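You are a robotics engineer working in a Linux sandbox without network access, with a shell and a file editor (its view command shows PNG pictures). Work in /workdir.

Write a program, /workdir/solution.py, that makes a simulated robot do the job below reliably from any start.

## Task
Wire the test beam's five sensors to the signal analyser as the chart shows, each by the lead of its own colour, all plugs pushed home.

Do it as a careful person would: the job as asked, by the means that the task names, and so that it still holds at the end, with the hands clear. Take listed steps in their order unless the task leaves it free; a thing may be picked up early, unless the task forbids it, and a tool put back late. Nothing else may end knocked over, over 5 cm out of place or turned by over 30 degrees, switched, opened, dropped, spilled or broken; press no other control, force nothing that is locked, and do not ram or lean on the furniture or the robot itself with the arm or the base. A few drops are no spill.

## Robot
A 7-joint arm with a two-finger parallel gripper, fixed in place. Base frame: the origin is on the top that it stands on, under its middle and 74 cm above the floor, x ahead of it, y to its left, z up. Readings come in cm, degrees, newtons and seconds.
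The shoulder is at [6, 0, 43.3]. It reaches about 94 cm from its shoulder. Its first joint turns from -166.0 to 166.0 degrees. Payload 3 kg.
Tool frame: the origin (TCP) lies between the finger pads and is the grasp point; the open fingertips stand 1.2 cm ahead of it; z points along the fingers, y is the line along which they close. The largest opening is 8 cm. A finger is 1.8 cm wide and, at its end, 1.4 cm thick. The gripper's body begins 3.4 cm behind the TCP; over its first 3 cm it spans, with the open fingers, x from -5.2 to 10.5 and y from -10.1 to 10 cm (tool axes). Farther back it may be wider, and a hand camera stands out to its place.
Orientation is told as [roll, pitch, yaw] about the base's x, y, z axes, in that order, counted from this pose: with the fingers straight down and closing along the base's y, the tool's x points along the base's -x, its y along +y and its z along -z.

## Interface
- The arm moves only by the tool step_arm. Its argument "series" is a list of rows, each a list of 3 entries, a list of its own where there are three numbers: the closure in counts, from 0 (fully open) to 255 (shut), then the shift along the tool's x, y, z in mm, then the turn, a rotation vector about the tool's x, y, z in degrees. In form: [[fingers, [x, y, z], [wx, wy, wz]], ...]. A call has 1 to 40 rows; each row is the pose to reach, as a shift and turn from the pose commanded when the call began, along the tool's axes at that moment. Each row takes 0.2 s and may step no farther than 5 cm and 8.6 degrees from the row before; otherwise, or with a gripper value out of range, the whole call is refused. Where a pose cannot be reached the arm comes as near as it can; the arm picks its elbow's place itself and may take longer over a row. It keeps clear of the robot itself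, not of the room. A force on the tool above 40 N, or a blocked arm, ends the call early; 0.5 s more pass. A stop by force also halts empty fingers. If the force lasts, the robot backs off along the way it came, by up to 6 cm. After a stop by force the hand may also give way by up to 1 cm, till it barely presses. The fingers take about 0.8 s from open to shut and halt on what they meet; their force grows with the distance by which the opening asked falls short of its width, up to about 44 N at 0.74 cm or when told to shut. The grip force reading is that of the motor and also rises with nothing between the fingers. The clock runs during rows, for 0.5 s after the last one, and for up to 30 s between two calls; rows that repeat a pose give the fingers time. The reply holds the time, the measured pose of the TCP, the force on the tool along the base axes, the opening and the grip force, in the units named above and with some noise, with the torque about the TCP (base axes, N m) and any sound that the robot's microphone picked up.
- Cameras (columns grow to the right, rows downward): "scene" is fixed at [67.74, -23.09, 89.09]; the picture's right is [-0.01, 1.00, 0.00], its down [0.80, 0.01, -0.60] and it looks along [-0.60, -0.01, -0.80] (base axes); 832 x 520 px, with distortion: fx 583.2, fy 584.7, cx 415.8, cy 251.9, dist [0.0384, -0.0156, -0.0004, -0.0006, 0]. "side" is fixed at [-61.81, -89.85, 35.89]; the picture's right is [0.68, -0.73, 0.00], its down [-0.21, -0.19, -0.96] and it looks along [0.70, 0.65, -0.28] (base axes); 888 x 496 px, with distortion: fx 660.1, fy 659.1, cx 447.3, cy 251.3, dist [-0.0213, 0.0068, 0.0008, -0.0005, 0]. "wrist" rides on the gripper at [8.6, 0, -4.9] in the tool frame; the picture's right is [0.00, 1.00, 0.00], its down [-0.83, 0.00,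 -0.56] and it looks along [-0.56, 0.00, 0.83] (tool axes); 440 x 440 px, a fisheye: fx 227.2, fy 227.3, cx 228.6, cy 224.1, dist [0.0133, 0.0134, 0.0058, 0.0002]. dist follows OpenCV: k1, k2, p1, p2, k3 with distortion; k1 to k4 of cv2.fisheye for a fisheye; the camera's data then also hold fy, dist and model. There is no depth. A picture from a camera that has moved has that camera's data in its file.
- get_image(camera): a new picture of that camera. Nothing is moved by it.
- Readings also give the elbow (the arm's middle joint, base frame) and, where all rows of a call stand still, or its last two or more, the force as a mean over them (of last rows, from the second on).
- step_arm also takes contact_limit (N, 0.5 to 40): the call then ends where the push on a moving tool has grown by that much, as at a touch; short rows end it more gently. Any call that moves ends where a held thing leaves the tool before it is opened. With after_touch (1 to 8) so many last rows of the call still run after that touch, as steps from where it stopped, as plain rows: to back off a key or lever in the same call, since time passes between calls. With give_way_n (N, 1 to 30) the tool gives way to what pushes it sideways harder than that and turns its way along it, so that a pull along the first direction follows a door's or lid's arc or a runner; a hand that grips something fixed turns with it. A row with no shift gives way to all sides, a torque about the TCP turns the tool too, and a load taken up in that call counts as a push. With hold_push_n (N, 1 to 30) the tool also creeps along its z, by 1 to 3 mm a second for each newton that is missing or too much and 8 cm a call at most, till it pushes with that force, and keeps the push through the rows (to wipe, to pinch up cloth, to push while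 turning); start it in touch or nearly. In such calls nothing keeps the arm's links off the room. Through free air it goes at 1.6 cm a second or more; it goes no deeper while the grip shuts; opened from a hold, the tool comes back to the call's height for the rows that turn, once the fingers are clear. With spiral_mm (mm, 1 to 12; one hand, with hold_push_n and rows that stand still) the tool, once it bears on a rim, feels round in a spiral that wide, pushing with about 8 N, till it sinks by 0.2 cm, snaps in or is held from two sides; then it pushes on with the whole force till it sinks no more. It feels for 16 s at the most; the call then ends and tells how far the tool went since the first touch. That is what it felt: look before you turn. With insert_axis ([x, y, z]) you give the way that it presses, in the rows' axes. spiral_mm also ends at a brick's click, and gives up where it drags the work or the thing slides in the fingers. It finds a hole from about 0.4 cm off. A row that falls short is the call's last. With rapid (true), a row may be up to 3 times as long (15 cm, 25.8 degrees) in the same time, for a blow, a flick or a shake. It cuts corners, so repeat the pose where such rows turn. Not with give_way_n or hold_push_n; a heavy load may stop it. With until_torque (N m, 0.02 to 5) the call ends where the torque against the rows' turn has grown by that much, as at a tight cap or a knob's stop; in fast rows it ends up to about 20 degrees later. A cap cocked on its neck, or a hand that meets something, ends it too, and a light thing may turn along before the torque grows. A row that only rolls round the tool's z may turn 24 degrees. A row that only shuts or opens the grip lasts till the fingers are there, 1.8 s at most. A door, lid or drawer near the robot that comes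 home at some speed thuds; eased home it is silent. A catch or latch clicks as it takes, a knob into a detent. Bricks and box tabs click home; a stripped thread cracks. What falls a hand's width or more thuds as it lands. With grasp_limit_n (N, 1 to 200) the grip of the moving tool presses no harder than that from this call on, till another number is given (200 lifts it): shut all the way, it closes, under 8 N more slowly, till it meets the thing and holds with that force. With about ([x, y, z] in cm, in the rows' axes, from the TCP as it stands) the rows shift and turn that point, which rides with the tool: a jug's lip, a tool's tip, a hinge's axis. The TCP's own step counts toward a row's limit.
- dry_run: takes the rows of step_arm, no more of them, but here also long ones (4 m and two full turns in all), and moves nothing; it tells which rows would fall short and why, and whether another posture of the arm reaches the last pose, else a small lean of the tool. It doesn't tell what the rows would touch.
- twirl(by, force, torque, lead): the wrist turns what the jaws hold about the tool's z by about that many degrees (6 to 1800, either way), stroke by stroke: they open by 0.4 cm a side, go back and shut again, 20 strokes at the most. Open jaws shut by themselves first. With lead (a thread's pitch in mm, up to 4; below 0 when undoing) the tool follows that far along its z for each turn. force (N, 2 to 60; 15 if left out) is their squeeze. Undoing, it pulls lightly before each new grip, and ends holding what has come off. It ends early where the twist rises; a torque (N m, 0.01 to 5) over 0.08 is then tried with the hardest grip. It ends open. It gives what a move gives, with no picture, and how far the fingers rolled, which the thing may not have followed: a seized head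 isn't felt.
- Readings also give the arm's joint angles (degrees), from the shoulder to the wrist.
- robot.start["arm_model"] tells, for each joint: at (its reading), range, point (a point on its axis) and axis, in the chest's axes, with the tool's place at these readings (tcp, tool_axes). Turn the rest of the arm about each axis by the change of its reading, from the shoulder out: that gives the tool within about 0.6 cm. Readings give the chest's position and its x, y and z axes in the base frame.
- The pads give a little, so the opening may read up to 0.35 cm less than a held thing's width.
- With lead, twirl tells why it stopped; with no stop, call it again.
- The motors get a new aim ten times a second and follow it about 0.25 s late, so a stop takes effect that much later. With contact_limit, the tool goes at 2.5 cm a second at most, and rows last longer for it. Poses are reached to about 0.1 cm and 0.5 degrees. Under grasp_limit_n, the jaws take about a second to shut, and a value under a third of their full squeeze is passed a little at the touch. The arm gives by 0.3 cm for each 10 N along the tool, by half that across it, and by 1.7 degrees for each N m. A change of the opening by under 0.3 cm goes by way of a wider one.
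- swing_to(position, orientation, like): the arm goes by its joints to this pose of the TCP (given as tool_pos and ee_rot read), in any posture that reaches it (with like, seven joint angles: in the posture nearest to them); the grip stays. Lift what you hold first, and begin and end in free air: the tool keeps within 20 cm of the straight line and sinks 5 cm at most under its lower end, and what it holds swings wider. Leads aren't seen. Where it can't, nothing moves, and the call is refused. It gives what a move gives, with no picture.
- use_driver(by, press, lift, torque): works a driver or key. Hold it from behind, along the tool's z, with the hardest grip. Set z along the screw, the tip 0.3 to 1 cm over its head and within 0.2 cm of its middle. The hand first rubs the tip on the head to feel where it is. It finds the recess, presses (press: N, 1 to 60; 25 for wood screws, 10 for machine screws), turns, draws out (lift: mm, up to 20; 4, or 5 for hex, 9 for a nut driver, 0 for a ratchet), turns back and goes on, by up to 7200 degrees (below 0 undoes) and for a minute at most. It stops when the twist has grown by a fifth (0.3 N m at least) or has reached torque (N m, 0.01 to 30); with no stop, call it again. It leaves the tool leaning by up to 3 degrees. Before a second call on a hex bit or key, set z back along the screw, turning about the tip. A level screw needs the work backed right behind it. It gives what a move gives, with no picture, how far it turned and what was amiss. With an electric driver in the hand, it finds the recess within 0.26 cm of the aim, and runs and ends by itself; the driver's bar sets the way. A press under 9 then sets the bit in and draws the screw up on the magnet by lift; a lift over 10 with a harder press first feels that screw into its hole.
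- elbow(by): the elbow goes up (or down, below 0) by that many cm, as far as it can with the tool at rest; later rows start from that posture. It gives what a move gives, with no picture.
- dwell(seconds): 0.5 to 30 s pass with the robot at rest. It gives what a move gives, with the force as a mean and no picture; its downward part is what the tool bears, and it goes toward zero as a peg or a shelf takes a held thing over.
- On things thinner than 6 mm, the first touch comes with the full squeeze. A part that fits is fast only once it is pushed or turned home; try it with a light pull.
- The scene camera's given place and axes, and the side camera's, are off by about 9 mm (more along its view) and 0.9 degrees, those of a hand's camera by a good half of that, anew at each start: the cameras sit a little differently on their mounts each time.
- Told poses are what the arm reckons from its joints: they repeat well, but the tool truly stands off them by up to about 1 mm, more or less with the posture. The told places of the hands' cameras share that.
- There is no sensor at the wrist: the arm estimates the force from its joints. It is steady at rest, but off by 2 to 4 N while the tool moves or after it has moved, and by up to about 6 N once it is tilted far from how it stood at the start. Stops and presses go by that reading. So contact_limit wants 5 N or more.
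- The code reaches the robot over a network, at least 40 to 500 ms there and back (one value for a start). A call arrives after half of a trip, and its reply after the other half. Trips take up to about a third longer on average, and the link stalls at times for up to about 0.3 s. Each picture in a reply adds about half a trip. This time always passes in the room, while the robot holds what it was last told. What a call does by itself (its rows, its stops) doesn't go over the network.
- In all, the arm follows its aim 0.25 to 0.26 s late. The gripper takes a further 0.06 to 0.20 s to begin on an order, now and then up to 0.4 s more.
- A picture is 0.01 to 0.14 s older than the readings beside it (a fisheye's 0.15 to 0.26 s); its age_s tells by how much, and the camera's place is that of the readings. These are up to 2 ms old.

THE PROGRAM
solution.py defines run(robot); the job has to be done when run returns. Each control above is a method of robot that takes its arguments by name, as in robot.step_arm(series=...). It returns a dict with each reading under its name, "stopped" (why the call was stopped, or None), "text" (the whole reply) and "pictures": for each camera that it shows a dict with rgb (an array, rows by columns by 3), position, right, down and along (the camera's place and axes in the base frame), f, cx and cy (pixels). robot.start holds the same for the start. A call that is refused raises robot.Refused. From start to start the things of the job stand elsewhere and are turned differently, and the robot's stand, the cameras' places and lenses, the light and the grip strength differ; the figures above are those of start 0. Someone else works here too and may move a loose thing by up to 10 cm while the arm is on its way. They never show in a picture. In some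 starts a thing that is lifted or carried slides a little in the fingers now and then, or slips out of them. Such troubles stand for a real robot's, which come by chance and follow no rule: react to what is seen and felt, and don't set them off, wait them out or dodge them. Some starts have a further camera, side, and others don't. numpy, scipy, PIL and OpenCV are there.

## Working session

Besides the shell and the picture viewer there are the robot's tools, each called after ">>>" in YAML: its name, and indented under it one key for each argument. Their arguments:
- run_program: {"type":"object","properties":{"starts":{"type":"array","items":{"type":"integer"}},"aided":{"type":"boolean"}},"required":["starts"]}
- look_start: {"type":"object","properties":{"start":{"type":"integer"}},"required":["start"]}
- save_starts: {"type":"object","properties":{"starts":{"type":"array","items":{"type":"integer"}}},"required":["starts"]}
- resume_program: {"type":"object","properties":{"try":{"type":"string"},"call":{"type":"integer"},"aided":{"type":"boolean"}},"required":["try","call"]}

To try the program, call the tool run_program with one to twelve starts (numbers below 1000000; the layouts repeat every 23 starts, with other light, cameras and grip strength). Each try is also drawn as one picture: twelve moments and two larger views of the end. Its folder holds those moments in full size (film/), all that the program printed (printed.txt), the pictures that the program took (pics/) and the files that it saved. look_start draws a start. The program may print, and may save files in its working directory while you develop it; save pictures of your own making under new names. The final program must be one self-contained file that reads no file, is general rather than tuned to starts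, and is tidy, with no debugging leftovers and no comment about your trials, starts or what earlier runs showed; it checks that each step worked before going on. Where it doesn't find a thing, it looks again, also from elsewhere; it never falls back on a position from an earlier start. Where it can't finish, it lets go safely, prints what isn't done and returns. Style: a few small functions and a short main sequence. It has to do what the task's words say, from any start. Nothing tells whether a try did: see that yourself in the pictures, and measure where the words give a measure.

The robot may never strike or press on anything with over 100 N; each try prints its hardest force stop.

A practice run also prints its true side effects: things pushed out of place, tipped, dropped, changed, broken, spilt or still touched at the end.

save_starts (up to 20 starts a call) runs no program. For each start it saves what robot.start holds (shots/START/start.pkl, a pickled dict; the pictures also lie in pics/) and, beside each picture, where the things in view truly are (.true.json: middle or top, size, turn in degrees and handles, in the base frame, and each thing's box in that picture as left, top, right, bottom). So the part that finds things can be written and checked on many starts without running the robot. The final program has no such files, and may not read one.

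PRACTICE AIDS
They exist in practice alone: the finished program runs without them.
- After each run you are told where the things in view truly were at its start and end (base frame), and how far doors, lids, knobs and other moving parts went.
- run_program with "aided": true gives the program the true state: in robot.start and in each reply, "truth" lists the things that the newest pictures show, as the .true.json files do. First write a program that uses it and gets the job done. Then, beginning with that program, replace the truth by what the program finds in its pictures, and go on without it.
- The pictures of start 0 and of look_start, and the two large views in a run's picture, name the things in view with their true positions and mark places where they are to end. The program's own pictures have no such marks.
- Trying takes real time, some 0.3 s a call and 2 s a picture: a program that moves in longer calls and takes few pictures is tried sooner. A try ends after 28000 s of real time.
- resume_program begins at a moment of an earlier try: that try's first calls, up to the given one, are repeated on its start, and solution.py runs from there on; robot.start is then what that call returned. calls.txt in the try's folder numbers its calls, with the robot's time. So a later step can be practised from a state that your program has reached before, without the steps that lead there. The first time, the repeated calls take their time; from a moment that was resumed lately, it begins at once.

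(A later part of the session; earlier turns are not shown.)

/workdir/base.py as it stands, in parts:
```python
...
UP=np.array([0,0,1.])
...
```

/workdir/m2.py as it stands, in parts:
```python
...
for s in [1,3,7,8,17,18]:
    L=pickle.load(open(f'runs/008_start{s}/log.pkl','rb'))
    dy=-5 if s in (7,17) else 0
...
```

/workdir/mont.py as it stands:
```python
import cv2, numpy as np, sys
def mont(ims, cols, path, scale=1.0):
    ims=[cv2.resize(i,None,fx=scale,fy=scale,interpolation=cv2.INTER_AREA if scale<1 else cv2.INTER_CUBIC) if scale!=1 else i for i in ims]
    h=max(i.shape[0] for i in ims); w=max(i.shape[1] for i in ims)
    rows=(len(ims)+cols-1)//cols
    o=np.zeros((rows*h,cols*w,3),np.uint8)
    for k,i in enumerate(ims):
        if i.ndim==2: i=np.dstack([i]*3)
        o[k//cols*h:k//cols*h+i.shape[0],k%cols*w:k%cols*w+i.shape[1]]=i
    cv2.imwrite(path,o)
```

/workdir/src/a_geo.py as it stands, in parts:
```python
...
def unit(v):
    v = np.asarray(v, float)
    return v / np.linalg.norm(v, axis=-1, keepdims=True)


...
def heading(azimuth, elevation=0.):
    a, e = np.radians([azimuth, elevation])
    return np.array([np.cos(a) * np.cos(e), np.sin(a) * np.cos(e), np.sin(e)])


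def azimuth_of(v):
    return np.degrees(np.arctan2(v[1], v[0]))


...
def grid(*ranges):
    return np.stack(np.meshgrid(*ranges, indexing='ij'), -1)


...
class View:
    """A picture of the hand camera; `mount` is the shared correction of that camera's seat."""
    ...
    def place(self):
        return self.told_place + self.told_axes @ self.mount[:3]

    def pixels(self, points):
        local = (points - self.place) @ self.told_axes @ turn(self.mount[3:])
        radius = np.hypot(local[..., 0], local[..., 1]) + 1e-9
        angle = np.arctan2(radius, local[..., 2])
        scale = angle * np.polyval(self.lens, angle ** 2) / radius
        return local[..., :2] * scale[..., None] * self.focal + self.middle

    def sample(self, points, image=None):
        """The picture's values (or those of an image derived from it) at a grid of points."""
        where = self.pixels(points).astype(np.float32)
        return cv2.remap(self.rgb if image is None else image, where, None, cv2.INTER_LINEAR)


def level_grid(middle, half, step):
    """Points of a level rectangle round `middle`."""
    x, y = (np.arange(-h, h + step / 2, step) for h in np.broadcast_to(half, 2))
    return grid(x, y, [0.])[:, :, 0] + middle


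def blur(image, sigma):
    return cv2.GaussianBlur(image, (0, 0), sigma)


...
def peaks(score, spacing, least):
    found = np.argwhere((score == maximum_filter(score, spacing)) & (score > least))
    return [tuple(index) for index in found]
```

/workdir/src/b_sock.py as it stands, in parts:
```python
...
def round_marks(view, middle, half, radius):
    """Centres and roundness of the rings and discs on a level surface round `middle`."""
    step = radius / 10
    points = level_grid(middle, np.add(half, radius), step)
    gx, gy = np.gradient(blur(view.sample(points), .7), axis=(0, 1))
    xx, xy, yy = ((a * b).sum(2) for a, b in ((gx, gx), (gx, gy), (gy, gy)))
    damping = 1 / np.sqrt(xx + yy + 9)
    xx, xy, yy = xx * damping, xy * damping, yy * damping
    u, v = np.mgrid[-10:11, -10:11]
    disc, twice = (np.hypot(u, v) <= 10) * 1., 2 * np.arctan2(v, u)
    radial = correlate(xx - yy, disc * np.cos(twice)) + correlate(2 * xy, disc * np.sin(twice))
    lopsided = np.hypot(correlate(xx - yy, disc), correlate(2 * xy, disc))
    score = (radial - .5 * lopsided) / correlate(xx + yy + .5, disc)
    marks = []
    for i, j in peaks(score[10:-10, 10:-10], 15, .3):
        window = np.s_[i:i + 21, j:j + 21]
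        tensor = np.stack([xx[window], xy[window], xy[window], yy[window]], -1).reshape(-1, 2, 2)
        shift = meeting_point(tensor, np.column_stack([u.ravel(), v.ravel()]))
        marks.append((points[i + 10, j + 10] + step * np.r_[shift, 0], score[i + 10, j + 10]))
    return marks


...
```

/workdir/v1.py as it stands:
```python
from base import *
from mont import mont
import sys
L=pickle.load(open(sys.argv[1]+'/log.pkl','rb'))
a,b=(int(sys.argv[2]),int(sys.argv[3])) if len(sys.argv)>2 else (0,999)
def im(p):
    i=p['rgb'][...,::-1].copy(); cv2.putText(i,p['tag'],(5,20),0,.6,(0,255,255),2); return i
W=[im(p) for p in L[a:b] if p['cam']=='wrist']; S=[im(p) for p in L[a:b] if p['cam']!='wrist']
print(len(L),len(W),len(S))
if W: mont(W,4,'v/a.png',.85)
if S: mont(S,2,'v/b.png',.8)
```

```bash
cd /workdir/src && sed -i 's/peaks(score\[10:-10, 10:-10\], 15, .3)/peaks(score[10:-10, 10:-10], 15, .65)/' b_sock.py && cat >> b_sock.py <<'E'


class Row:
    """A row of sockets; they count from the left as seen from the robot."""

    def __init__(self, count, pitch, top, mark_radius):
        self.count, self.pitch, self.top, self.mark_radius = count, pitch, top, mark_radius
        self.pose = None
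        self.filled = {}

    def socket(self, index):
        x, y, yaw = self.pose
        return np.array([x, y, self.top]) + heading(yaw) * self.pitch * (index - (self.count - 1) / 2)

    def free(self):
        return [index for index in range(self.count) if index not in self.filled]

    def find(self, view, tolerance):
        """Looks for the pattern of the empty sockets anywhere before the camera."""
        marks = round_marks(view, np.r_[view.place[:2], self.top], 24, self.mark_radius)
        slots = np.array(self.free())
        share = (slots - slots[0]) / max(np.ptp(slots), 1)
        places = np.array([place for place, _ in marks])
        best = .75
        for first, last in combinations(sorted(places, key=lambda p: -p[1]), 2):
            if abs(np.linalg.norm(last - first) / max(np.ptp(slots), .1) / self.pitch - 1) < tolerance:
                gaps = np.linalg.norm((first + np.outer(share, last - first))[:, None] - places, axis=2)
                score = np.mean([marks[gap.argmin()][1] * (gap.min() < .3) for gap in gaps])
                if score > best:
                    middle = first + (last - first) * ((self.count - 1) / 2 - slots[0]) / np.ptp(slots)
                    best, self.pose = score, np.r_[middle[:2], azimuth_of(last - first)]
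        return best > .75

    def spot(self, view, index, within):
        """Where the view shows this empty socket, or None."""
        marks = round_marks(view, self.socket(index), within, self.mark_radius)
        return max(marks, key=lambda mark: mark[1])[0] if marks else None


def calibrate(mount, rows, sightings):
    """Fits the camera's seat and the rows' poses to (view, row, index, pixel) sightings."""
    def misses(values):
        mount[:] = values[:6]
        for row, pose in zip(rows, values[6:].reshape(-1, 3)):
            row.pose = pose
        errors = [view.pixels(row.socket(index)) - pixel for view, row, index, pixel in sightings]
        return np.concatenate(errors + [mount / [3, 3, 3, 3, 3, 3]])

    fit = least_squares(misses, np.concatenate([mount] + [row.pose for row in rows]), loss='soft_l1', f_scale=.5)
    return np.median(np.abs(misses(fit.x)))
E
cd /workdir && cat > dev.py <<'E'
import pickle,time,glob,sys
from mont import mont
for f in sorted(glob.glob('/workdir/src/[a-y]_*.py')): exec(compile(open(f).read(),f,'exec'))
np.set_printoptions(suppress=True,linewidth=200,precision=2)
def calib008(s,ks=(1,2,3,4,0,9,10,8),pitch=4.76,top=5.6,verbose=False):
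    L=pickle.load(open(f'runs/008_start{s}/log.pkl','rb')); m=np.zeros(6)
    V=[View(p,m) for p in L]
    A=Row(6,4.,5.2,1.3); B=Row(5,pitch,top,.7)
    ok=A.find(V[1],.12),B.find(V[1],.12); S=[]
    for k in ks:
        for row in (A,B):
            for i in row.free():
                p=row.spot(V[k],i,1.9)
                if p is not None and np.linalg.norm(p-V[k].place)<32: S.append((V[k],row,i,V[k].pixels(p)))
        e=calibrate(m,[A,B],S)
        if verbose: print(k,len(S),m,A.pose,B.pose,round(e,3))
    return L,V,m,A,B,S,e
E
cat > d1.py <<'E'
from dev import *
for s in [1,3,7,8,17,18]:
    t=time.time(); L,V,m,A,B,S,e=calib008(s,verbose=s==17); print(s,len(S),m,A.pose,B.pose,round(e,3),round(time.time()-t,1))
    def f(x):
        m[:]=x[:6]; A.pose=x[6:9]; B.pose=x[9:12]; B.pitch,B.top,A.top=x[12:15]
        return np.concatenate([v.pixels(r.socket(i))-p for v,r,i,p in S])
    r=least_squares(f,np.r_[m,A.pose,B.pose,B.pitch,B.top,A.top],loss='soft_l1',f_scale=.3); print('   ',r.x[:6],r.x[12:].round(3).tolist(),np.median(abs(r.fun)).round(3),np.sort(abs(r.fun))[-4:])
E
python d1.py
```

```text
1 46 [ 0.25 -0.1  -0.56  0.11  0.23  0.19] [ 23.31 -24.48 -90.94] [ 22.51   3.32 -90.26] 0.277 1.0
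    [ 0.22 -0.17 -0.48  0.06  0.3   0.15] [4.809, 5.549, 5.1] 0.191 [0.83 0.89 0.9  0.95]
3 44 [-0.28 -0.06 -0.71  0.36  0.11  0.07] [ 21.99 -24.84 -92.43] [ 22.48   3.34 -90.09] 0.229 1.1
    [-0.28 -0.1  -0.7   0.32  0.1   0.04] [4.796, 5.558, 5.151] 0.174 [1.72 1.97 3.27 6.77]Traceback (most recent call last):
  File "/workdir/d1.py", line 3, in <module>
    t=time.time(); L,V,m,A,B,S,e=calib008(s,verbose=s==17); print(s,len(S),m,A.pose,B.pose,round(e,3),round(time.time()-t,1))
                                 ~~~~~~~~^^^^^^^^^^^^^^^^^
  File "/workdir/dev.py", line 13, in calib008
    p=row.spot(V[k],i,1.9)
  File "/workdir/src/b_sock.py", line 73, in spot
    marks = round_marks(view, self.socket(index), within, self.mark_radius)
                              ~~~~~~~~~~~^^^^^^^
  File "/workdir/src/b_sock.py", line 49, in socket
    x, y, yaw = self.pose
    ^^^^^^^^^
TypeError: cannot unpack non-iterable NoneType object
```

```bash
cd /workdir && sed -i 's/self.top\], 24, self/self.top], 34, self/' src/b_sock.py && sed -i 's/pitch=4.76/pitch=4.8/' dev.py && python d1.py
```

```text
1 46 [ 0.25 -0.08 -0.56  0.14  0.22  0.19] [ 23.31 -24.49 -90.94] [ 22.5    3.34 -90.17] 0.251 1.3
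    [ 0.22 -0.17 -0.48  0.06  0.3   0.15] [4.809, 5.55, 5.101] 0.184 [0.82 0.87 0.9  0.95]
3 43 [-0.29 -0.05 -0.76  0.35  0.13  0.09] [ 22.01 -24.85 -92.35] [ 22.49   3.36 -90.05] 0.184 1.2
    [-0.28 -0.11 -0.7   0.31  0.11  0.05] [4.796, 5.556, 5.148] 0.186 [1.17 1.65 1.69 1.96]
7 44 [ 0.17 -0.46  0.06 -0.46 -0.15  0.36] [  22.91  -30.71 -107.94] [ 22.53  -1.58 -90.08] 0.179 1.2
    [ 0.17 -0.43  0.03 -0.41 -0.16  0.38] [4.802, 5.641, 5.207] 0.178 [0.8  0.8  0.94 1.17]
8 44 [ 0.23  0.29 -0.55  0.07 -0.08 -0.16] [ 22.76 -25.04 -93.77] [ 22.34   3.45 -89.83] 0.17 1.1
    [ 0.22  0.42 -0.65  0.23 -0.08 -0.1 ] [4.791, 5.726, 5.28] 0.125 [0.66 0.76 0.93 1.11]
1 8 [-0.    0.01  1.45 -0.04 -0.67  0.01] [ 21.02 -31.32 -93.69] [ 21.61  -1.69 -90.25] 0.028
2 14 [-0.06  0.83  1.44 -0.21 -0.65  0.02] [ 21.89 -31.45 -93.78] [ 22.49  -1.82 -90.19] 0.055
3 21 [-0.01  0.9   1.43 -0.07 -0.61  0.02] [ 21.99 -31.38 -93.37] [ 22.5   -1.75 -90.22] 0.118
4 25 [ 0.05  0.79  1.42 -0.24 -0.56 -0.1 ] [ 21.99 -31.3  -93.3 ] [ 22.44  -1.68 -90.07] 0.176
0 29 [ 0.01  0.85  1.41 -0.15 -0.55 -0.01] [ 21.98 -31.34 -93.4 ] [ 22.47  -1.71 -90.15] 0.135
9 34 [ 0.04  0.69  1.42 -0.45 -0.45 -0.12] [ 21.99 -31.26 -93.21] [ 22.41  -1.64 -90.01] 0.22
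10 38 [ 0.02  0.67  1.43 -0.47 -0.42 -0.13] [ 21.99 -31.25 -93.21] [ 22.39  -1.65 -89.97] 0.209
8 43 [ 0.02  0.66  1.41 -0.54 -0.41 -0.14] [ 22.   -31.26 -93.19] [ 22.4   -1.65 -89.96] 0.2
17 43 [ 0.02  0.66  1.41 -0.54 -0.41 -0.14] [ 22.   -31.26 -93.19] [ 22.4   -1.65 -89.96] 0.2 1.2
    [ 0.02  0.72  1.35 -0.48 -0.39 -0.12] [4.793, 5.683, 5.229] 0.133 [0.55 0.67 0.76 0.8 ]
18 45 [ 0.13  0.31  0.22 -0.11 -0.21 -0.12] [ 22.97 -25.32 -68.72] [ 22.31   3.32 -90.02] 0.128 1.1
    [ 0.13  0.48  0.08  0.09 -0.24 -0.05] [4.805, 5.748, 5.324] 0.118 [0.72 0.73 0.82 0.88]
```

```bash
cd /workdir && cat > d2.py <<'E'
from dev import *
import json
ims=[]
for s in [1,3,7,8,17,18]:
    L,V,m,A,B,S,e=calib008(s)
    T=[t for p in L for t in (p['truth'] or []) if 'chart' in t['name']]
    if not T:
        T=[t for f in glob.glob(f'shots/{s}/pics/*.true.json') for t in json.load(open(f))['things'] if 'chart' in t['name']]
    print(s,T[:1])
    if not T: continue
    t=T[0]; yaw=t['yaw']; c=np.array(t['centre'])*[1,1,0]
    u=heading(yaw); n=heading(yaw+90)
    if n[0]<0: n=-n;u=-u
    foot=c-n*9.65; up=n*.5+UP*.866
    g=grid(np.arange(32,-2,-.1),np.arange(-23,23,.1)); P=foot+g[...,:1]*up+g[...,1:]*u
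    for k in (0,1): ims.append(V[k].sample(P)[...,::-1].astype(np.uint8))
mont(ims,4,'v/a.png',.9)
E
python d2.py
```

```text
1 []
3 []
7 []
8 []
17 [{'name': 'channel chart', 'centre': [46.9, -19.5, 13.3], 'size': [42.0, 19.3, 26.5], 'yaw': -89.0, 'tilt': 0, 'foot_top_z': [0.0, 26.5], 'box': [147, 143, 477, 370]}]
18 []
```

View /workdir/v/a.png

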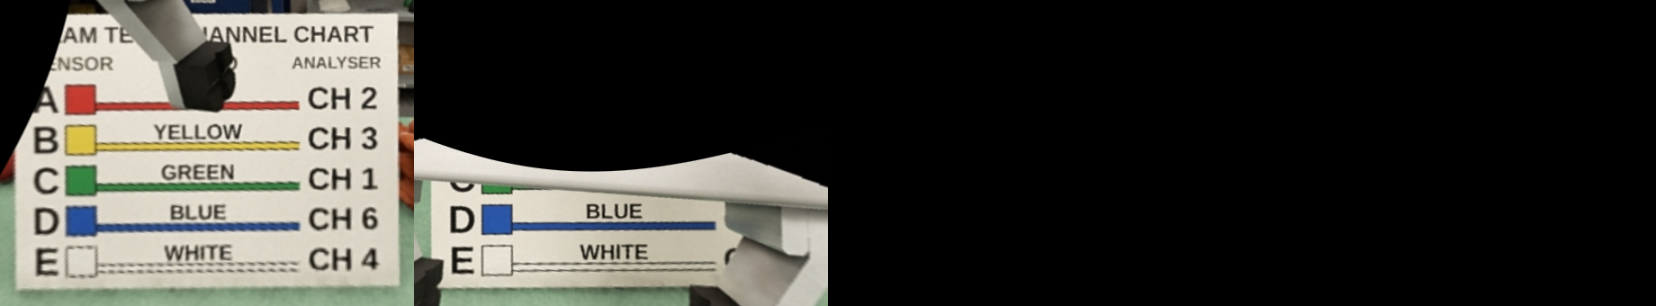

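```bash
cd /workdir && cat > d3.py <<'E'
from dev import *
ims=[]
for s in [1,3,7,8,17,18]:
    L,V,m,A,B,S,e=calib008(s)
    pickle.dump(m,open(f'v/m{s}.pkl','wb'))
    a=V[7].sample(level_grid(np.array([0,-20,.7]),(11,4.5),.03))[...,::-1].astype(np.uint8)
    b=V[5].sample(level_grid(np.array([2,-59,.7]),(9,12),.08))[...,::-1].astype(np.uint8)
    c=V[6].sample(level_grid(np.array([2,-59,.7]),(9,12),.08))[...,::-1].astype(np.uint8)
    d=V[5].sample(level_grid(np.array([0,-22,.7]),(11,12),.08))[...,::-1].astype(np.uint8)
    ims.append(np.hstack([a[:728],np.vstack([b,c,d])[:728]]))
mont(ims,3,'v/a.png',.9)
print([t for t in L[5]['truth'] if 'plug' in t['name']][:10])
E
python d3.py
```

```text
[{'name': 'red plug', 'centre': [-8.8, -18.9, 0.7], 'size': [1.4, 1.4, 4.6], 'yaw': 180.0, 'tilt': 90, 'foot_top_z': [0.0, 1.4]}, {'name': 'red plug', 'centre': [-4.8, -18.9, 0.7], 'size': [1.4, 1.4, 4.6], 'yaw': 0.0, 'tilt': 90, 'foot_top_z': [0.0, 1.4]}, {'name': 'yellow plug', 'centre': [3.6, -62.4, 0.7], 'size': [1.4, 1.4, 4.6], 'yaw': -112.0, 'tilt': 90, 'foot_top_z': [0.0, 1.4]}, {'name': 'yellow plug', 'centre': [5.1, -58.7, 0.7], 'size': [1.4, 1.4, 4.6], 'yaw': 69.0, 'tilt': 90, 'foot_top_z': [0.0, 1.4]}, {'name': 'green plug', 'centre': [-2.0, -18.9, 0.7], 'size': [1.4, 1.4, 4.6], 'yaw': 180.0, 'tilt': 90, 'foot_top_z': [-0.1, 1.5]}, {'name': 'green plug', 'centre': [1.9, -18.9, 0.7], 'size': [1.4, 1.4, 4.6], 'yaw': 0.0, 'tilt': 90, 'foot_top_z': [0.0, 1.5]}, {'name': 'blue plug', 'centre': [-3.0, -56.3, 0.7], 'size': [1.4, 1.4, 4.6], 'yaw': -98.0, 'tilt': 90, 'foot_top_z': [-0.1, 1.5]}, {'name': 'blue plug', 'centre': [-2.5, -52.4, 0.7], 'size': [1.4, 1.4, 4.6], 'yaw': 83.0, 'tilt': 90, 'foot_top_z': [0.0, 1.4]}, {'name': 'white plug', 'centre': [4.8, -18.9, 0.7], 'size':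 [1.4, 1.4, 4.6], 'yaw': 180.0, 'tilt': 90, 'foot_top_z': [0.0, 1.4]}, {'name': 'white plug', 'centre': [8.8, -18.9, 0.7], 'size': [1.4, 1.4, 4.6], 'yaw': 0.0, 'tilt': 90, 'foot_top_z': [0.0, 1.4]}]
```

View /workdir/v/a.png

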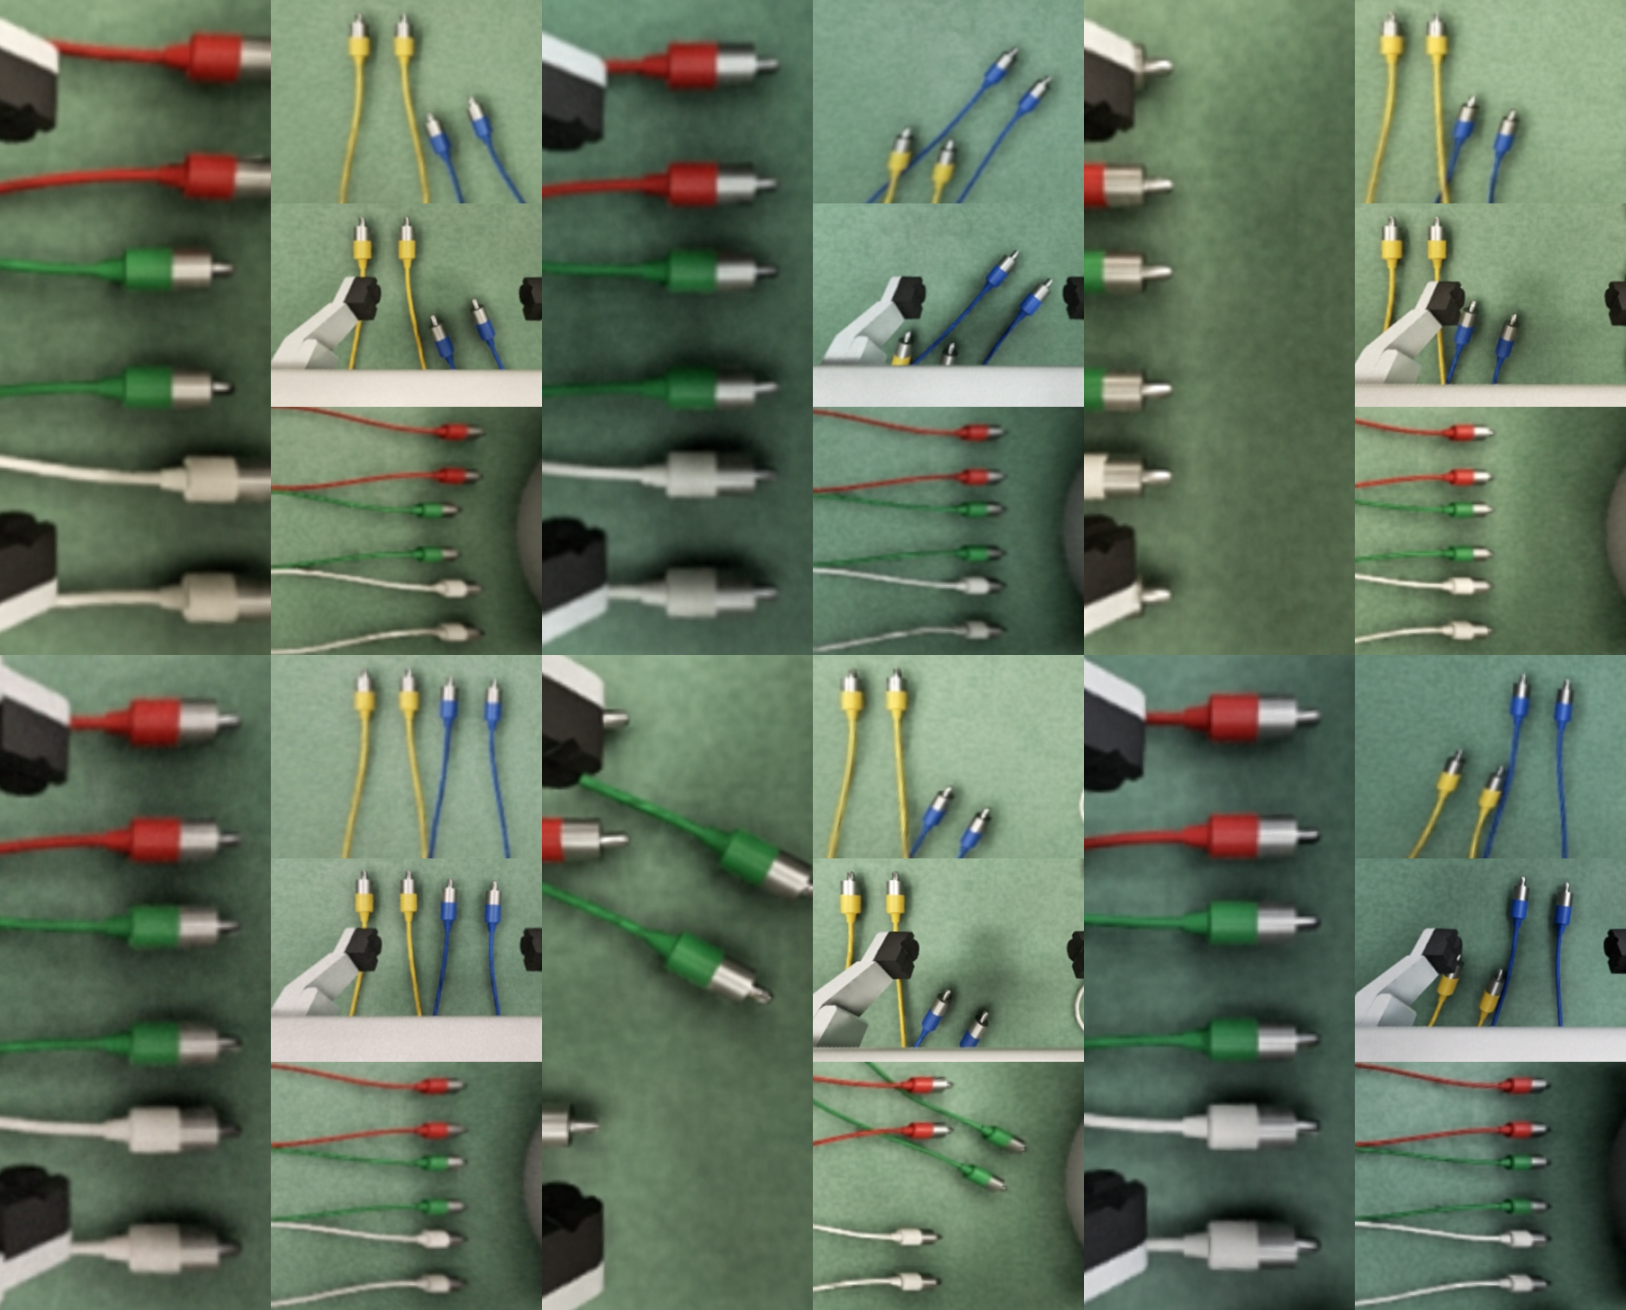

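```bash
cd /workdir && cat > d4.py <<'E'
from dev import *
for s in [1,3,7,8,17,18]:
    L=pickle.load(open(f'runs/008_start{s}/log.pkl','rb')); m=pickle.load(open(f'v/m{s}.pkl','rb'))
    for k in (5,):
        v=View(L[k],m)
        tab=np.median(v.sample(level_grid(np.array([0,-42,.7]),(9,20),.3)).reshape(-1,3),0)
        out=[]
        for t in L[k]['truth']:
            if 'plug' in t['name']:
                c=np.array(t['centre']); a=heading(t['yaw']+90); a=a*np.sign(a@[-1,1,0])
                f=lambda d:v.sample(level_grid(c+a*d,.2,.1)).reshape(-1,3).mean(0)
                ch=lambda x:(100*(x/tab*[.8,1,.8])/(x/tab*[.8,1,.8]).sum())[[0,2]].round().astype(int).tolist()
                out.append(f"{t['name'][0]}{ch(f(-.75))}{int(f(-.75).sum()/tab.sum()*10)} m{ch(f(.65))}")
        print(s,tab,(100*tab/tab.sum())[[0,2]],' '.join(out))
E
python d4.py
```

```text
1 [134.43 157.09 123.45] [32.39 29.75] r[62, 17]6 m[35, 30] r[64, 16]5 m[35, 31] y[43, 17]12 m[33, 32] y[42, 18]12 m[33, 32] g[24, 27]7 m[34, 31] g[24, 27]6 m[34, 31] b[19, 51]6 m[33, 32] b[20, 49]8 m[33, 33] w[34, 32]13 m[34, 31] w[34, 31]12 m[35, 31]
3 [115.88 147.63 125.78] [29.77 32.31] r[59, 19]7 m[39, 29] r[59, 19]7 m[39, 29] y[44, 16]12 m[34, 31] y[44, 16]12 m[34, 31] g[24, 27]6 m[33, 30] g[23, 27]6 m[32, 30] b[19, 50]8 m[34, 32] b[20, 49]8 m[34, 32] w[35, 31]14 m[34, 31] w[35, 30]11 m[35, 30]
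7 [143.75 168.08 131.31] [32.44 29.63] r[55, 21]8 m[35, 32] r[55, 21]8 m[35, 32] y[42, 18]12 m[33, 33] y[41, 19]12 m[33, 33] g[26, 28]8 m[32, 32] g[25, 28]7 m[32, 32] b[18, 52]7 m[33, 32] b[18, 52]7 m[33, 32] w[33, 33]16 m[33, 33] w[33, 32]14 m[33, 33]
8 [137.18 159.44 134.38] [31.83 31.18] r[61, 18]6 m[43, 27] r[63, 16]6 m[46, 25] y[41, 20]13 m[33, 32] y[41, 20]13 m[33, 32] g[24, 27]6 m[31, 30] g[23, 27]6 m[30, 30] b[22, 46]9 m[33, 32] b[22, 46]9 m[33, 32] w[34, 31]14 m[34, 31] w[34, 31]11 m[34, 31]
17 [148.92 174.07 142.97] [31.96 30.68] r[56, 20]8 m[37, 30] r[57, 19]7 m[39, 29] y[41, 20]12 m[33, 33] y[40, 21]12 m[33, 33] g[22, 27]6 m[31, 29] g[22, 27]6 m[31, 30] b[20, 48]8 m[33, 33] b[20, 48]8 m[33, 32] w[33, 32]14 m[34, 32] w[33, 32]13 m[34, 31]
18 [106.08 138.45 121.76] [28.96 33.24] r[62, 18]7 m[43, 27] r[64, 17]7 m[45, 26] y[46, 15]13 m[36, 30] y[46, 15]13 m[35, 31] g[25, 28]7 m[32, 30] g[25, 28]6 m[32, 30] b[21, 49]10 m[35, 31] b[21, 48]10 m[35, 31] w[36, 30]16 m[36, 31] w[36, 30]15 m[35, 31]
```

```bash
cd /workdir && python v1.py runs/007_start0
```

```text
15 9 6
```

View /workdir/v/a.png

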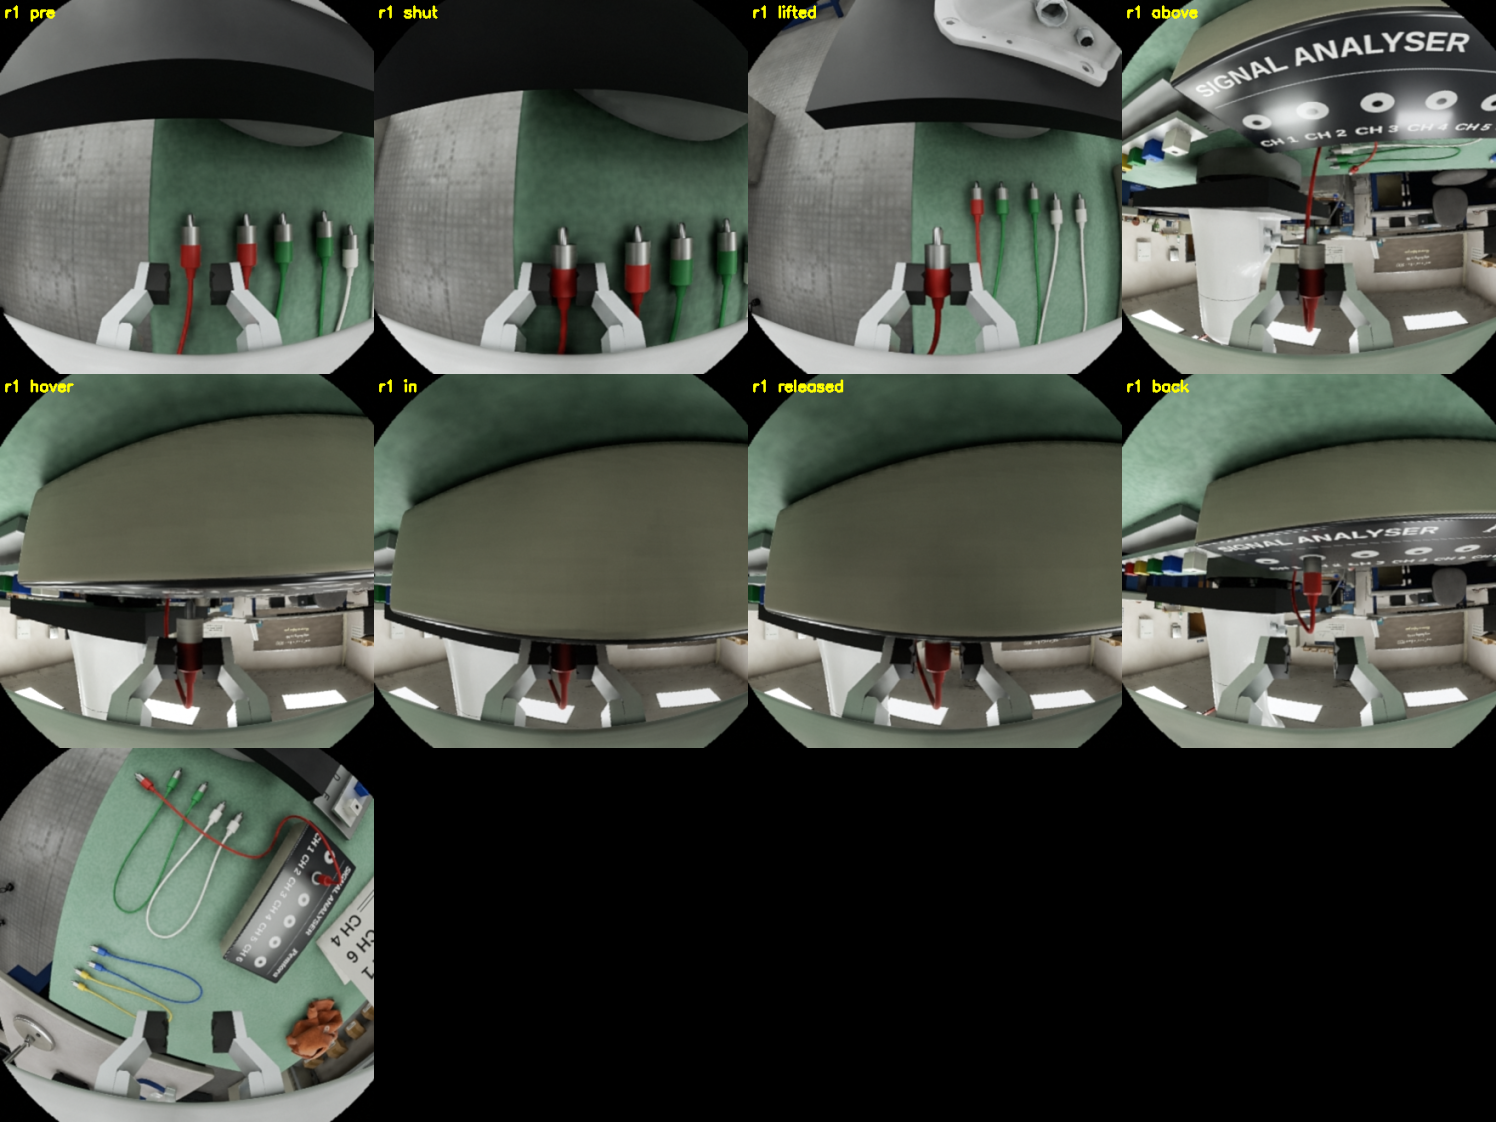

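```bash
cd /workdir/src && cat >> a_geo.py <<'E'


def climb(score, start, span, rounds):
    """A narrowing grid search for the best pose; `score` rates an array of poses."""
    best, offsets = np.asarray(start, float), grid(*[np.linspace(-1, 1, 5)] * len(start)).reshape(-1, len(start))
    for level in range(rounds):
        poses = best + offsets * span * .5 ** level
        scores = score(poses)
        best = poses[scores.argmax()]
    return best, scores.max()


def ramp(value, zero, one):
    return np.clip((value - zero) / (one - zero), 0, 1)
E
cat > c_plug.py <<'E'


# ---------------------------------------------------------------- colours and plugs

# log(red / green) and log(blue / green), less those of the table top
TINTS = {'red': (1.2, 0.), 'yellow': (.3, -.6), 'green': (-.5, -.4), 'blue': (-.25, .65), 'white': (.17, .11)}
PLUG_RADIUS = .7
# A plug along its axis, from its middle towards the pin: (from, to, radius)
CABLE, RELIEF, BODY, BARREL, PIN = (-3., -2.3, .2), (-2.3, -1.5, .35), (-1.5, 0., .7), (0., 1.3, .6), (1.3, 2.3, .2)


def tint(rgb):
    logs = np.log(np.asarray(rgb, np.float32) + 6)
    return logs[..., [0, 2]] - logs[..., [1]]


def likeness(tints, colour):
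    """How much of this colour, from 0 to 1, is in pixels with these tints."""
    size, full = np.linalg.norm(tints, axis=-1) + 1e-6, np.linalg.norm(TINTS[colour])
    along = tints @ unit(TINTS[colour])
    if colour == 'white':
        return (ramp(along, .02, .14) * ramp(size, .55, .35)).astype(np.float32)
    return (ramp(along, .15 * full, .75 * full) * ramp(along / size, .8, .92)).astype(np.float32)


def outline(s, t, parts, grown=0.):
    return np.any([(s > a - grown) & (s < b + grown) & (abs(t) < r + grown) for a, b, r in parts], axis=0)


class PlugFinder:
    """Matches a plug's outline, lying level at the height z, with one colour of one view."""

    def __init__(self, view, colour, table_tint, z=PLUG_RADIUS):
        tints = tint(blur(view.rgb, .6)) - table_tint
        self.view, self.colour, self.z = view, colour, z
        self.maps = np.dstack([likeness(tints, colour), likeness(tints, 'white'), np.log(view.rgb.mean(2) + 6)])

    def parts(self, poses, step):
        """For poses (x, y, azimuth): how well body, tail and barrel are filled, and their rim is empty."""
        s, t = grid(np.arange(-3 + step / 2, 2, step), np.arange(-1.2 + step / 2, 1.2, step)).reshape(-1, 2).T
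        a = np.radians(poses[:, 2:])
        x, y = poses[:, :1] + s * np.cos(a) - t * np.sin(a), poses[:, 1:2] + s * np.sin(a) + t * np.cos(a)
        own, grey, _ = np.moveaxis(self.view.sample(np.dstack([x, y, 0 * x + self.z]), self.maps), 2, 0)
        shape = [CABLE, RELIEF, BODY] + [BARREL, PIN] * (self.colour == 'white')
        rim = outline(s, t, shape, .5) & ~outline(s, t, shape)
        return (own[:, outline(s, t, [BODY])].mean(1), own[:, outline(s, t, [CABLE, RELIEF])].mean(1),
                grey[:, outline(s, t, [BARREL])].mean(1), 1 - own[:, rim].mean(1))

    def score(self, poses, step=.2):
        return np.array([2, .7, 1, 2.3]) / 6 @ self.parts(poses, step)

    def near(self, place, reach=.8):
        """The best pose near a place and its score, which is 0 where a part is missing."""
        steps = np.arange(-reach, reach + .1, .4)
        poses = grid(place[0] + steps, place[1] + steps, np.arange(0, 360, 15)).reshape(-1, 3)
        return self.refine(poses[self.score(poses, .3).argmax()], [.4, .4, 12])

    def refine(self, pose, span):
        pose, score = climb(lambda poses: self.score(poses, .1), pose, span, 4)
        return pose, score * (min(self.parts(pose[None], .1))[0] > .3)

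    def everywhere(self, middle, half):
        """The poses of the plugs in a rectangle, the likeliest first."""
        points = level_grid(np.r_[middle, self.z], half, .2)
        own = self.view.sample(points, self.maps)[..., 0]
        blobs = blur(own, 2) - blur(own, 7)
        spots = sorted(peaks(blobs, 9, .3), key=lambda index: -blobs[index])[:12]
        found = []
        for pose, score in sorted((self.near(points[index], 1.2) for index in spots), key=lambda fit: -fit[1]):
            if score > .65 and all(np.linalg.norm(pose[:2] - other[:2]) > 1.2 for other, _ in found):
                found.append((pose, score))
        return found
E
cd /workdir && cat > d5.py <<'E'
from dev import *
for s in [1,3,7,8,17,18]:
    L=pickle.load(open(f'runs/008_start{s}/log.pkl','rb')); m=pickle.load(open(f'v/m{s}.pkl','rb'))
    v=View(L[5],m); tt=np.median(tint(v.sample(level_grid(np.array([0,-42,.7]),(9,20),.3))).reshape(-1,2),0)
    for k in (5,7,4):
        v=View(L[k],m); out=[]; t0=time.time()
        T={(t['name'],*t['centre']):t for p in L for t in p['truth'] if 'plug' in t['name']}
        for c in TINTS:
            for p,sc in PlugFinder(v,c,tt).everywhere([3,-42],(15,32)):
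                t=min(T.values(),key=lambda t:np.linalg.norm(t['centre'][:2]-p[:2]))
                d=p[:2]-t['centre'][:2]; a=heading(p[2])[:2]
                if np.linalg.norm(d)>1 or t['name'][0]!=c[0]: out.append(f'FALSE {c}{p} {sc:.2f}')
                else: out.append(f"{c[0]}{d@a:+.1f}{d@[a[1],-a[0]]:+.1f}{(p[2]-t['yaw'])%180-90:+.0f} {sc*100:.0f}")
        print(s,k,' | '.join(out),round(time.time()-t0,1))
E
python d5.py
```

```text
1 5 r+0.1+0.2+4 82 | r+0.1+0.1+0 81 | y+0.0-0.3+4 85 | y+0.0-0.3+5 82 | FALSE yellow[ 13.67 -57.05   2.25] 0.72 | FALSE yellow[ 17.47 -63.2   26.25] 0.72 | g-0.0+0.1+2 81 | g-0.1+0.0+0 81 | b+0.0-0.3+2 91 | b+0.1-0.4+2 90 | FALSE blue[-12.62 -62.25 102.75] 0.77 | FALSE blue[-13.32 -63.58 142.5 ] 0.74 | w-0.2+0.1-4 90 | w-0.5+0.2-3 90 | FALSE white[ 17.9  -35.75 274.5 ] 0.77 | FALSE white[-12.15 -43.93  92.25] 0.73 | FALSE white[-11.9  -14.55  91.5 ] 0.73 | FALSE white[-11.77  -8.75 268.5 ] 0.73 | FALSE white[ 18.   -17.98 269.25] 0.73 2.2
1 7 r+0.2-0.1+1 92 | r+0.2-0.1+2 90 | g+0.1-0.1-1 93 | g+0.1-0.1+2 93 | FALSE green[  3.1  -30.8  282.75] 0.73 | w-0.0+0.1-3 94 | w+0.1-0.0-3 92 | FALSE white[  3.45  -9.95 197.25] 0.81 | FALSE white[ -4.48  -9.58 156.75] 0.79 | FALSE white[ 18.37 -12.75 219.  ] 0.76 | FALSE white[-11.93 -12.75  89.25] 0.74 | FALSE white[-12.   -20.83  89.25] 0.74 | FALSE white[ 17.82 -22.05  87.  ] 0.73 1.4
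1 4 r+0.2-0.3+4 85 | r+0.2-0.2+4 84 | y+0.5+0.3+19 73 | FALSE yellow[  3.15 -57.5   33.  ] 0.67 | g+0.1-0.2+2 89 | g+0.1-0.2+3 85 | b+0.7-0.3+3 80 | b+0.6-0.2+4 80 | FALSE blue[  6.85 -55.15   6.  ] 0.67 | w+0.1-0.2+0 95 | w-0.0-0.1-1 93 | FALSE white[  2.5  -10.35 195.  ] 0.82 | FALSE white[ 17.97 -18.4  267.  ] 0.74 | FALSE white[ 18.   -36.9  102.75] 0.73 2.5
3 5 r+0.4-0.0+2 83 | r+0.4+0.1+2 83 | y-0.1-0.2+2 86 | y-0.1-0.2+3 85 | FALSE yellow[ 13.25 -60.05   2.25] 0.69 | FALSE yellow[ 10.22 -64.43 168.  ] 0.68 | FALSE yellow[ 16.55 -66.78 334.5 ] 0.65 | g+0.3+0.1+1 80 | g+0.3+0.1-2 76 | b-0.2-0.2+0 91 | b-0.1-0.2+1 91 | w-0.0+0.1-3 91 | w-0.4+0.1-2 90 | FALSE white[ -5.03  -9.73 150.75] 0.74 | FALSE white[ 4.42 -9.98 25.5 ] 0.74 | FALSE white[-12.05 -15.03  90.  ] 0.73 | FALSE white[-12.03 -11.85  90.  ] 0.73 | FALSE white[  6.72 -59.2  355.5 ] 0.73 | FALSE white[ -2.03 -53.35 119.25] 0.72 1.6
3 7 r+0.2-0.1-1 93 | r+0.2-0.0+2 92 | g+0.2+0.0-1 90 | g+0.2+0.0-3 87 | w+0.1+0.0-2 94 | w+0.0+0.1-4 92 | FALSE white[ -0.03 -10.5    0.75] 0.77 | FALSE white[ -4.03  -9.73 157.5 ] 0.77 | FALSE white[-11.93 -12.33  89.25] 0.74 | FALSE white[-12.   -21.33  89.25] 0.74 | FALSE white[-11.95 -15.3   88.5 ] 0.74 1.3
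3 4 r+0.2-0.1+2 86 | r+0.2-0.1+4 84 | y+0.0-0.7+21 76 | FALSE yellow[ 14.7  -59.73 174.75] 0.65 | g+0.1+0.0+2 87 | g+0.1+0.0+3 83 | b-0.2-0.3+12 81 | b-0.2-0.4+14 80 | FALSE blue[  5.4  -58.63 327.  ] 0.70 | w+0.0-0.1+1 94 | w-0.1-0.0+1 93 | FALSE white[ 3.9  -9.95 20.25] 0.83 | FALSE white[ -3.7   -9.85 158.25] 0.82 | FALSE white[ -1.95 -53.68 114.  ] 0.81 | FALSE white[  0.5 -50.6 120. ] 0.80 | FALSE white[ 18.6  -10.55 188.25] 0.78 | FALSE white[  6.95 -59.35  89.25] 0.75 1.7
7 5 r+0.4+0.0+2 87 | r+0.4+0.0+1 87 | y+0.1-0.1+4 83 | y+0.2-0.0+5 80 | FALSE yellow[ 17.8 -63.5 100.5] 0.65 | g+0.2+0.1+0 84 | g+0.2+0.1+2 83 | b-0.1-0.2+1 90 | b-0.1-0.2+2 88 | w+0.0+0.1-2 90 | w+0.0+0.1-2 90 | FALSE white[-12.03 -13.75  90.  ] 0.74 | FALSE white[-12.05 -16.15  91.5 ] 0.73 1.9
7 7 r+0.1-0.0+1 94 | FALSE red[ -4.25 -31.95 276.75] 0.73 | FALSE red[ -9.   -32.   267.75] 0.73 | FALSE red[ -9.08 -27.35  92.25] 0.73 | g+0.0+0.1-1 94 | g+0.0+0.0+1 94 | w+0.0+0.1-2 94 | FALSE white[ -3.3   -9.95 340.5 ] 0.82 | FALSE white[  3.35  -9.95 197.25] 0.81 | FALSE white[ -9.08 -23.28  60.75] 0.77 | w+0.1+0.4+19 76 | FALSE white[-11.77 -10.2   91.5 ] 0.74 | FALSE white[-11.83 -17.45 270.  ] 0.73 | FALSE white[ 18.22 -27.35 254.25] 0.73 | FALSE white[-11.8  -15.75 270.75] 0.73 1.3
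7 4 r+0.1-0.1+4 87 | r+0.1-0.0+4 85 | y+0.1+0.4+23 73 | y+0.2-0.5-6 73 | FALSE yellow[  9.92 -62.53 185.25] 0.69 | g+0.0+0.1+2 90 | g+0.1-0.0+4 86 | b-0.1-0.5+14 79 | b-0.0+0.0+7 77 | FALSE blue[-12.05 -68.38 249.75] 0.74 | FALSE blue[  8.55 -62.2  342.  ] 0.72 | w+0.0-0.0+1 94 | w-0.0-0.0+2 93 | FALSE white[ -3.4   -9.95 165.  ] 0.82 | FALSE white[ 4.22 -9.88 18.75] 0.82 | FALSE white[  2.6  -61.13 129.  ] 0.79 | FALSE white[  3.72 -57.28 119.25] 0.76 | FALSE white[  9.05 -62.45  -4.5 ] 0.71 2.1
8 5 r+0.5-0.1+3 84 | r+0.6-0.1+2 83 | y+0.1+0.2+3 85 | y+0.1+0.2+4 84 | FALSE yellow[ 16.87 -63.55  16.5 ] 0.71 | g+0.5-0.0+1 81 | g+0.5-0.0+1 80 | b+0.1+0.1+1 92 | b+0.0+0.1+2 91 | FALSE blue[-12.53 -61.98 100.5 ] 0.78 | FALSE blue[-13.52 -64.05 142.5 ] 0.75 | w-0.1-0.1-2 90 | w-0.1-0.0-2 89 | FALSE white[ -3.53 -10.33 162.75] 0.74 | FALSE white[  3.45 -10.13  18.75] 0.74 | FALSE white[ -4.3  -55.1  158.25] 0.73 | FALSE white[ 17.9  -17.35  82.5 ] 0.71 | FALSE white[ 18.   -14.35  84.75] 0.70 1.8
8 7 r+0.4-0.1+0 93 | r+0.4-0.0+2 92 | g+0.3+0.0-2 92 | g+0.3+0.0+0 91 | w+0.3+0.0-1 94 | w+0.3+0.0-2 93 | FALSE white[ 3.75 -9.65 23.25] 0.77 | FALSE white[ -2.35 -10.2  345.75] 0.76 | FALSE white[-11.93 -20.25  89.25] 0.74 | FALSE white[-11.85 -15.33 270.  ] 0.73 | FALSE white[-11.83 -11.83 270.  ] 0.73 | FALSE white[ 18.55 -12.98 216.75] 0.71 1.6
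8 4 r+0.3-0.0+3 87 | r+0.3-0.0+5 84 | FALSE yellow[ 16.05 -57.18 144.  ] 0.67 | FALSE yellow[  0.92 -58.88 205.5 ] 0.67 | g+0.2+0.0+2 88 | g+0.2-0.0+4 83 | b+0.4-0.2+8 79 | b+0.4-0.5+7 77 | w+0.2-0.1+0 94 | w+0.1-0.0+1 93 | FALSE white[ 14.65 -56.73  -1.5 ] 0.80 | FALSE white[ -3.08 -10.03 160.5 ] 0.79 | FALSE white[  2.77 -10.25 197.25] 0.78 | FALSE white[ -4.28 -56.05 232.5 ] 0.74 | FALSE white[ 17.75 -20.13  88.5 ] 0.72 1.8
17 5 r+0.5-0.1+2 87 | r+0.5-0.1+2 85 | y+0.1+0.1+7 82 | y+0.1+0.1+7 80 | FALSE yellow[ 13.2  -62.33  10.5 ] 0.72 | g+0.4-0.2+2 80 | g+0.5-0.1+2 78 | b-0.1+0.0+2 90 | b-0.1+0.0+1 90 | FALSE blue[-12.53 -65.25 102.75] 0.77 | w+0.1-0.0-3 92 | w+1.0+0.1-2 91 | FALSE white[ -4.9   -9.73 330.  ] 0.75 | FALSE white[ 4.42 -9.65 27.  ] 0.74 | FALSE white[  5.52 -59.2  130.5 ] 0.73 2.4
17 7 r+0.1-0.1+2 94 | FALSE red[ -8.95 -26.65  91.5 ] 0.74 | FALSE red[ -9.25 -32.8  263.25] 0.73 | g+0.1-0.1+0 91 | g+0.2-0.0+0 90 | FALSE green[ -7.2  -23.23 239.25] 0.72 | w-0.0+0.0-2 96 | FALSE white[  9.3  -23.18  15.75] 0.79 | FALSE white[ -4.98  -9.3  330.  ] 0.79 | FALSE white[  1.9 -10.4 192. ] 0.75 | FALSE white[-11.97  -8.55  99.  ] 0.74 | FALSE white[-11.9  -14.45  88.5 ] 0.74 | FALSE white[-11.9 -18.   88.5] 0.74 | FALSE white[-11.88 -12.7   88.5 ] 0.74 | FALSE white[-11.93 -19.43 271.5 ] 0.73 1.4
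17 4 r+0.1-0.1+4 87 | r+0.1-0.1+5 87 | FALSE red[ -9.48 -41.58 276.75] 0.72 | y+0.3-0.4+3 73 | y+0.4-0.3+0 71 | g-0.1-0.1+2 86 | g-0.0-0.1+5 81 | FALSE green[ -5.75 -23.25  38.25] 0.66 | FALSE green[-11.35 -28.73 202.5 ] 0.66 | b-0.2-0.4+13 81 | b-0.2-0.4+14 80 | FALSE blue[-12.05 -66.95 102.  ] 0.75 | FALSE blue[-12.45 -73.35 249.  ] 0.75 | w-0.1-0.1+0 95 | w-0.1-0.1+0 94 | FALSE white[ 4.9  -9.53 27.  ] 0.81 | FALSE white[  5.52 -59.6  124.5 ] 0.80 | FALSE white[ -4.55  -9.5  152.25] 0.79 | FALSE white[ 18.82 -13.13 180.  ] 0.79 | FALSE white[  7.5  -56.23 122.25] 0.79 2.7
18 5 r+0.6-0.1+5 84 | r+0.6-0.2+2 83 | y+0.0-0.1-1 88 | y-0.0-0.1+1 83 | FALSE yellow[ 12.47 -60.63  -4.5 ] 0.81 | g+0.5-0.1+1 83 | g+0.4-0.1-2 83 | b+0.2-0.1+0 90 | b+0.2-0.0+0 89 | FALSE blue[-12.62 -62.08 102.75] 0.77 | FALSE blue[ 12.42 -59.68 348.  ] 0.74 | FALSE blue[ 18.85 -56.15 302.25] 0.68 | FALSE blue[  4.87 -57.75 342.75] 0.68 | w+0.2-0.1-3 88 | w+0.4-0.0-3 86 | FALSE white[ -3.55 -10.33 341.25] 0.76 2.5
18 7 r+0.2-0.2+1 93 | r+0.2-0.1+2 91 | FALSE red[-10.03 -27.78  87.75] 0.73 | FALSE red[-10.25 -31.23 259.5 ] 0.73 | g+0.1-0.1+1 93 | g+0.1-0.1-1 93 | FALSE green[ -2.7  -31.18 270.  ] 0.76 | FALSE green[  2.95 -31.15 281.25] 0.73 | w+0.0-0.1-2 92 | w+0.2-0.1-3 86 | FALSE white[ -2.05 -10.45 348.  ] 0.76 | FALSE white[  1.55 -10.43   9.75] 0.75 | FALSE white[-11.9  -14.9   87.75] 0.74 | FALSE white[-11.97 -21.7   88.5 ] 0.73 | FALSE white[-11.85 -11.28 270.75] 0.73 1.9
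18 4 r+0.2-0.2+3 85 | r+0.2-0.2+5 83 | FALSE red[ -7.65 -41.23 312.75] 0.71 | y+0.2+0.0+9 80 | FALSE yellow[ 10.37 -65.5  316.5 ] 0.74 | FALSE yellow[  3.95 -64.73 273.75] 0.72 | g+0.1-0.0+2 89 | g+0.1-0.1+3 84 | b+0.5-0.6+4 76 | b+0.5-0.5+1 75 | FALSE blue[  3.47 -57.25 179.25] 0.74 | FALSE blue[  6.7 -57.7 165. ] 0.71 | FALSE blue[ 14.17 -59.48 187.5 ] 0.65 | w+0.1-0.2+1 94 | w+0.1-0.1+0 92 | FALSE white[  4.15 -59.08 303.75] 0.78 | FALSE white[ -3.45 -10.1  160.5 ] 0.77 | FALSE white[  2.2  -61.98 116.25] 0.74 | FALSE white[ 17.7  -26.53 113.25] 0.74 3.6
```

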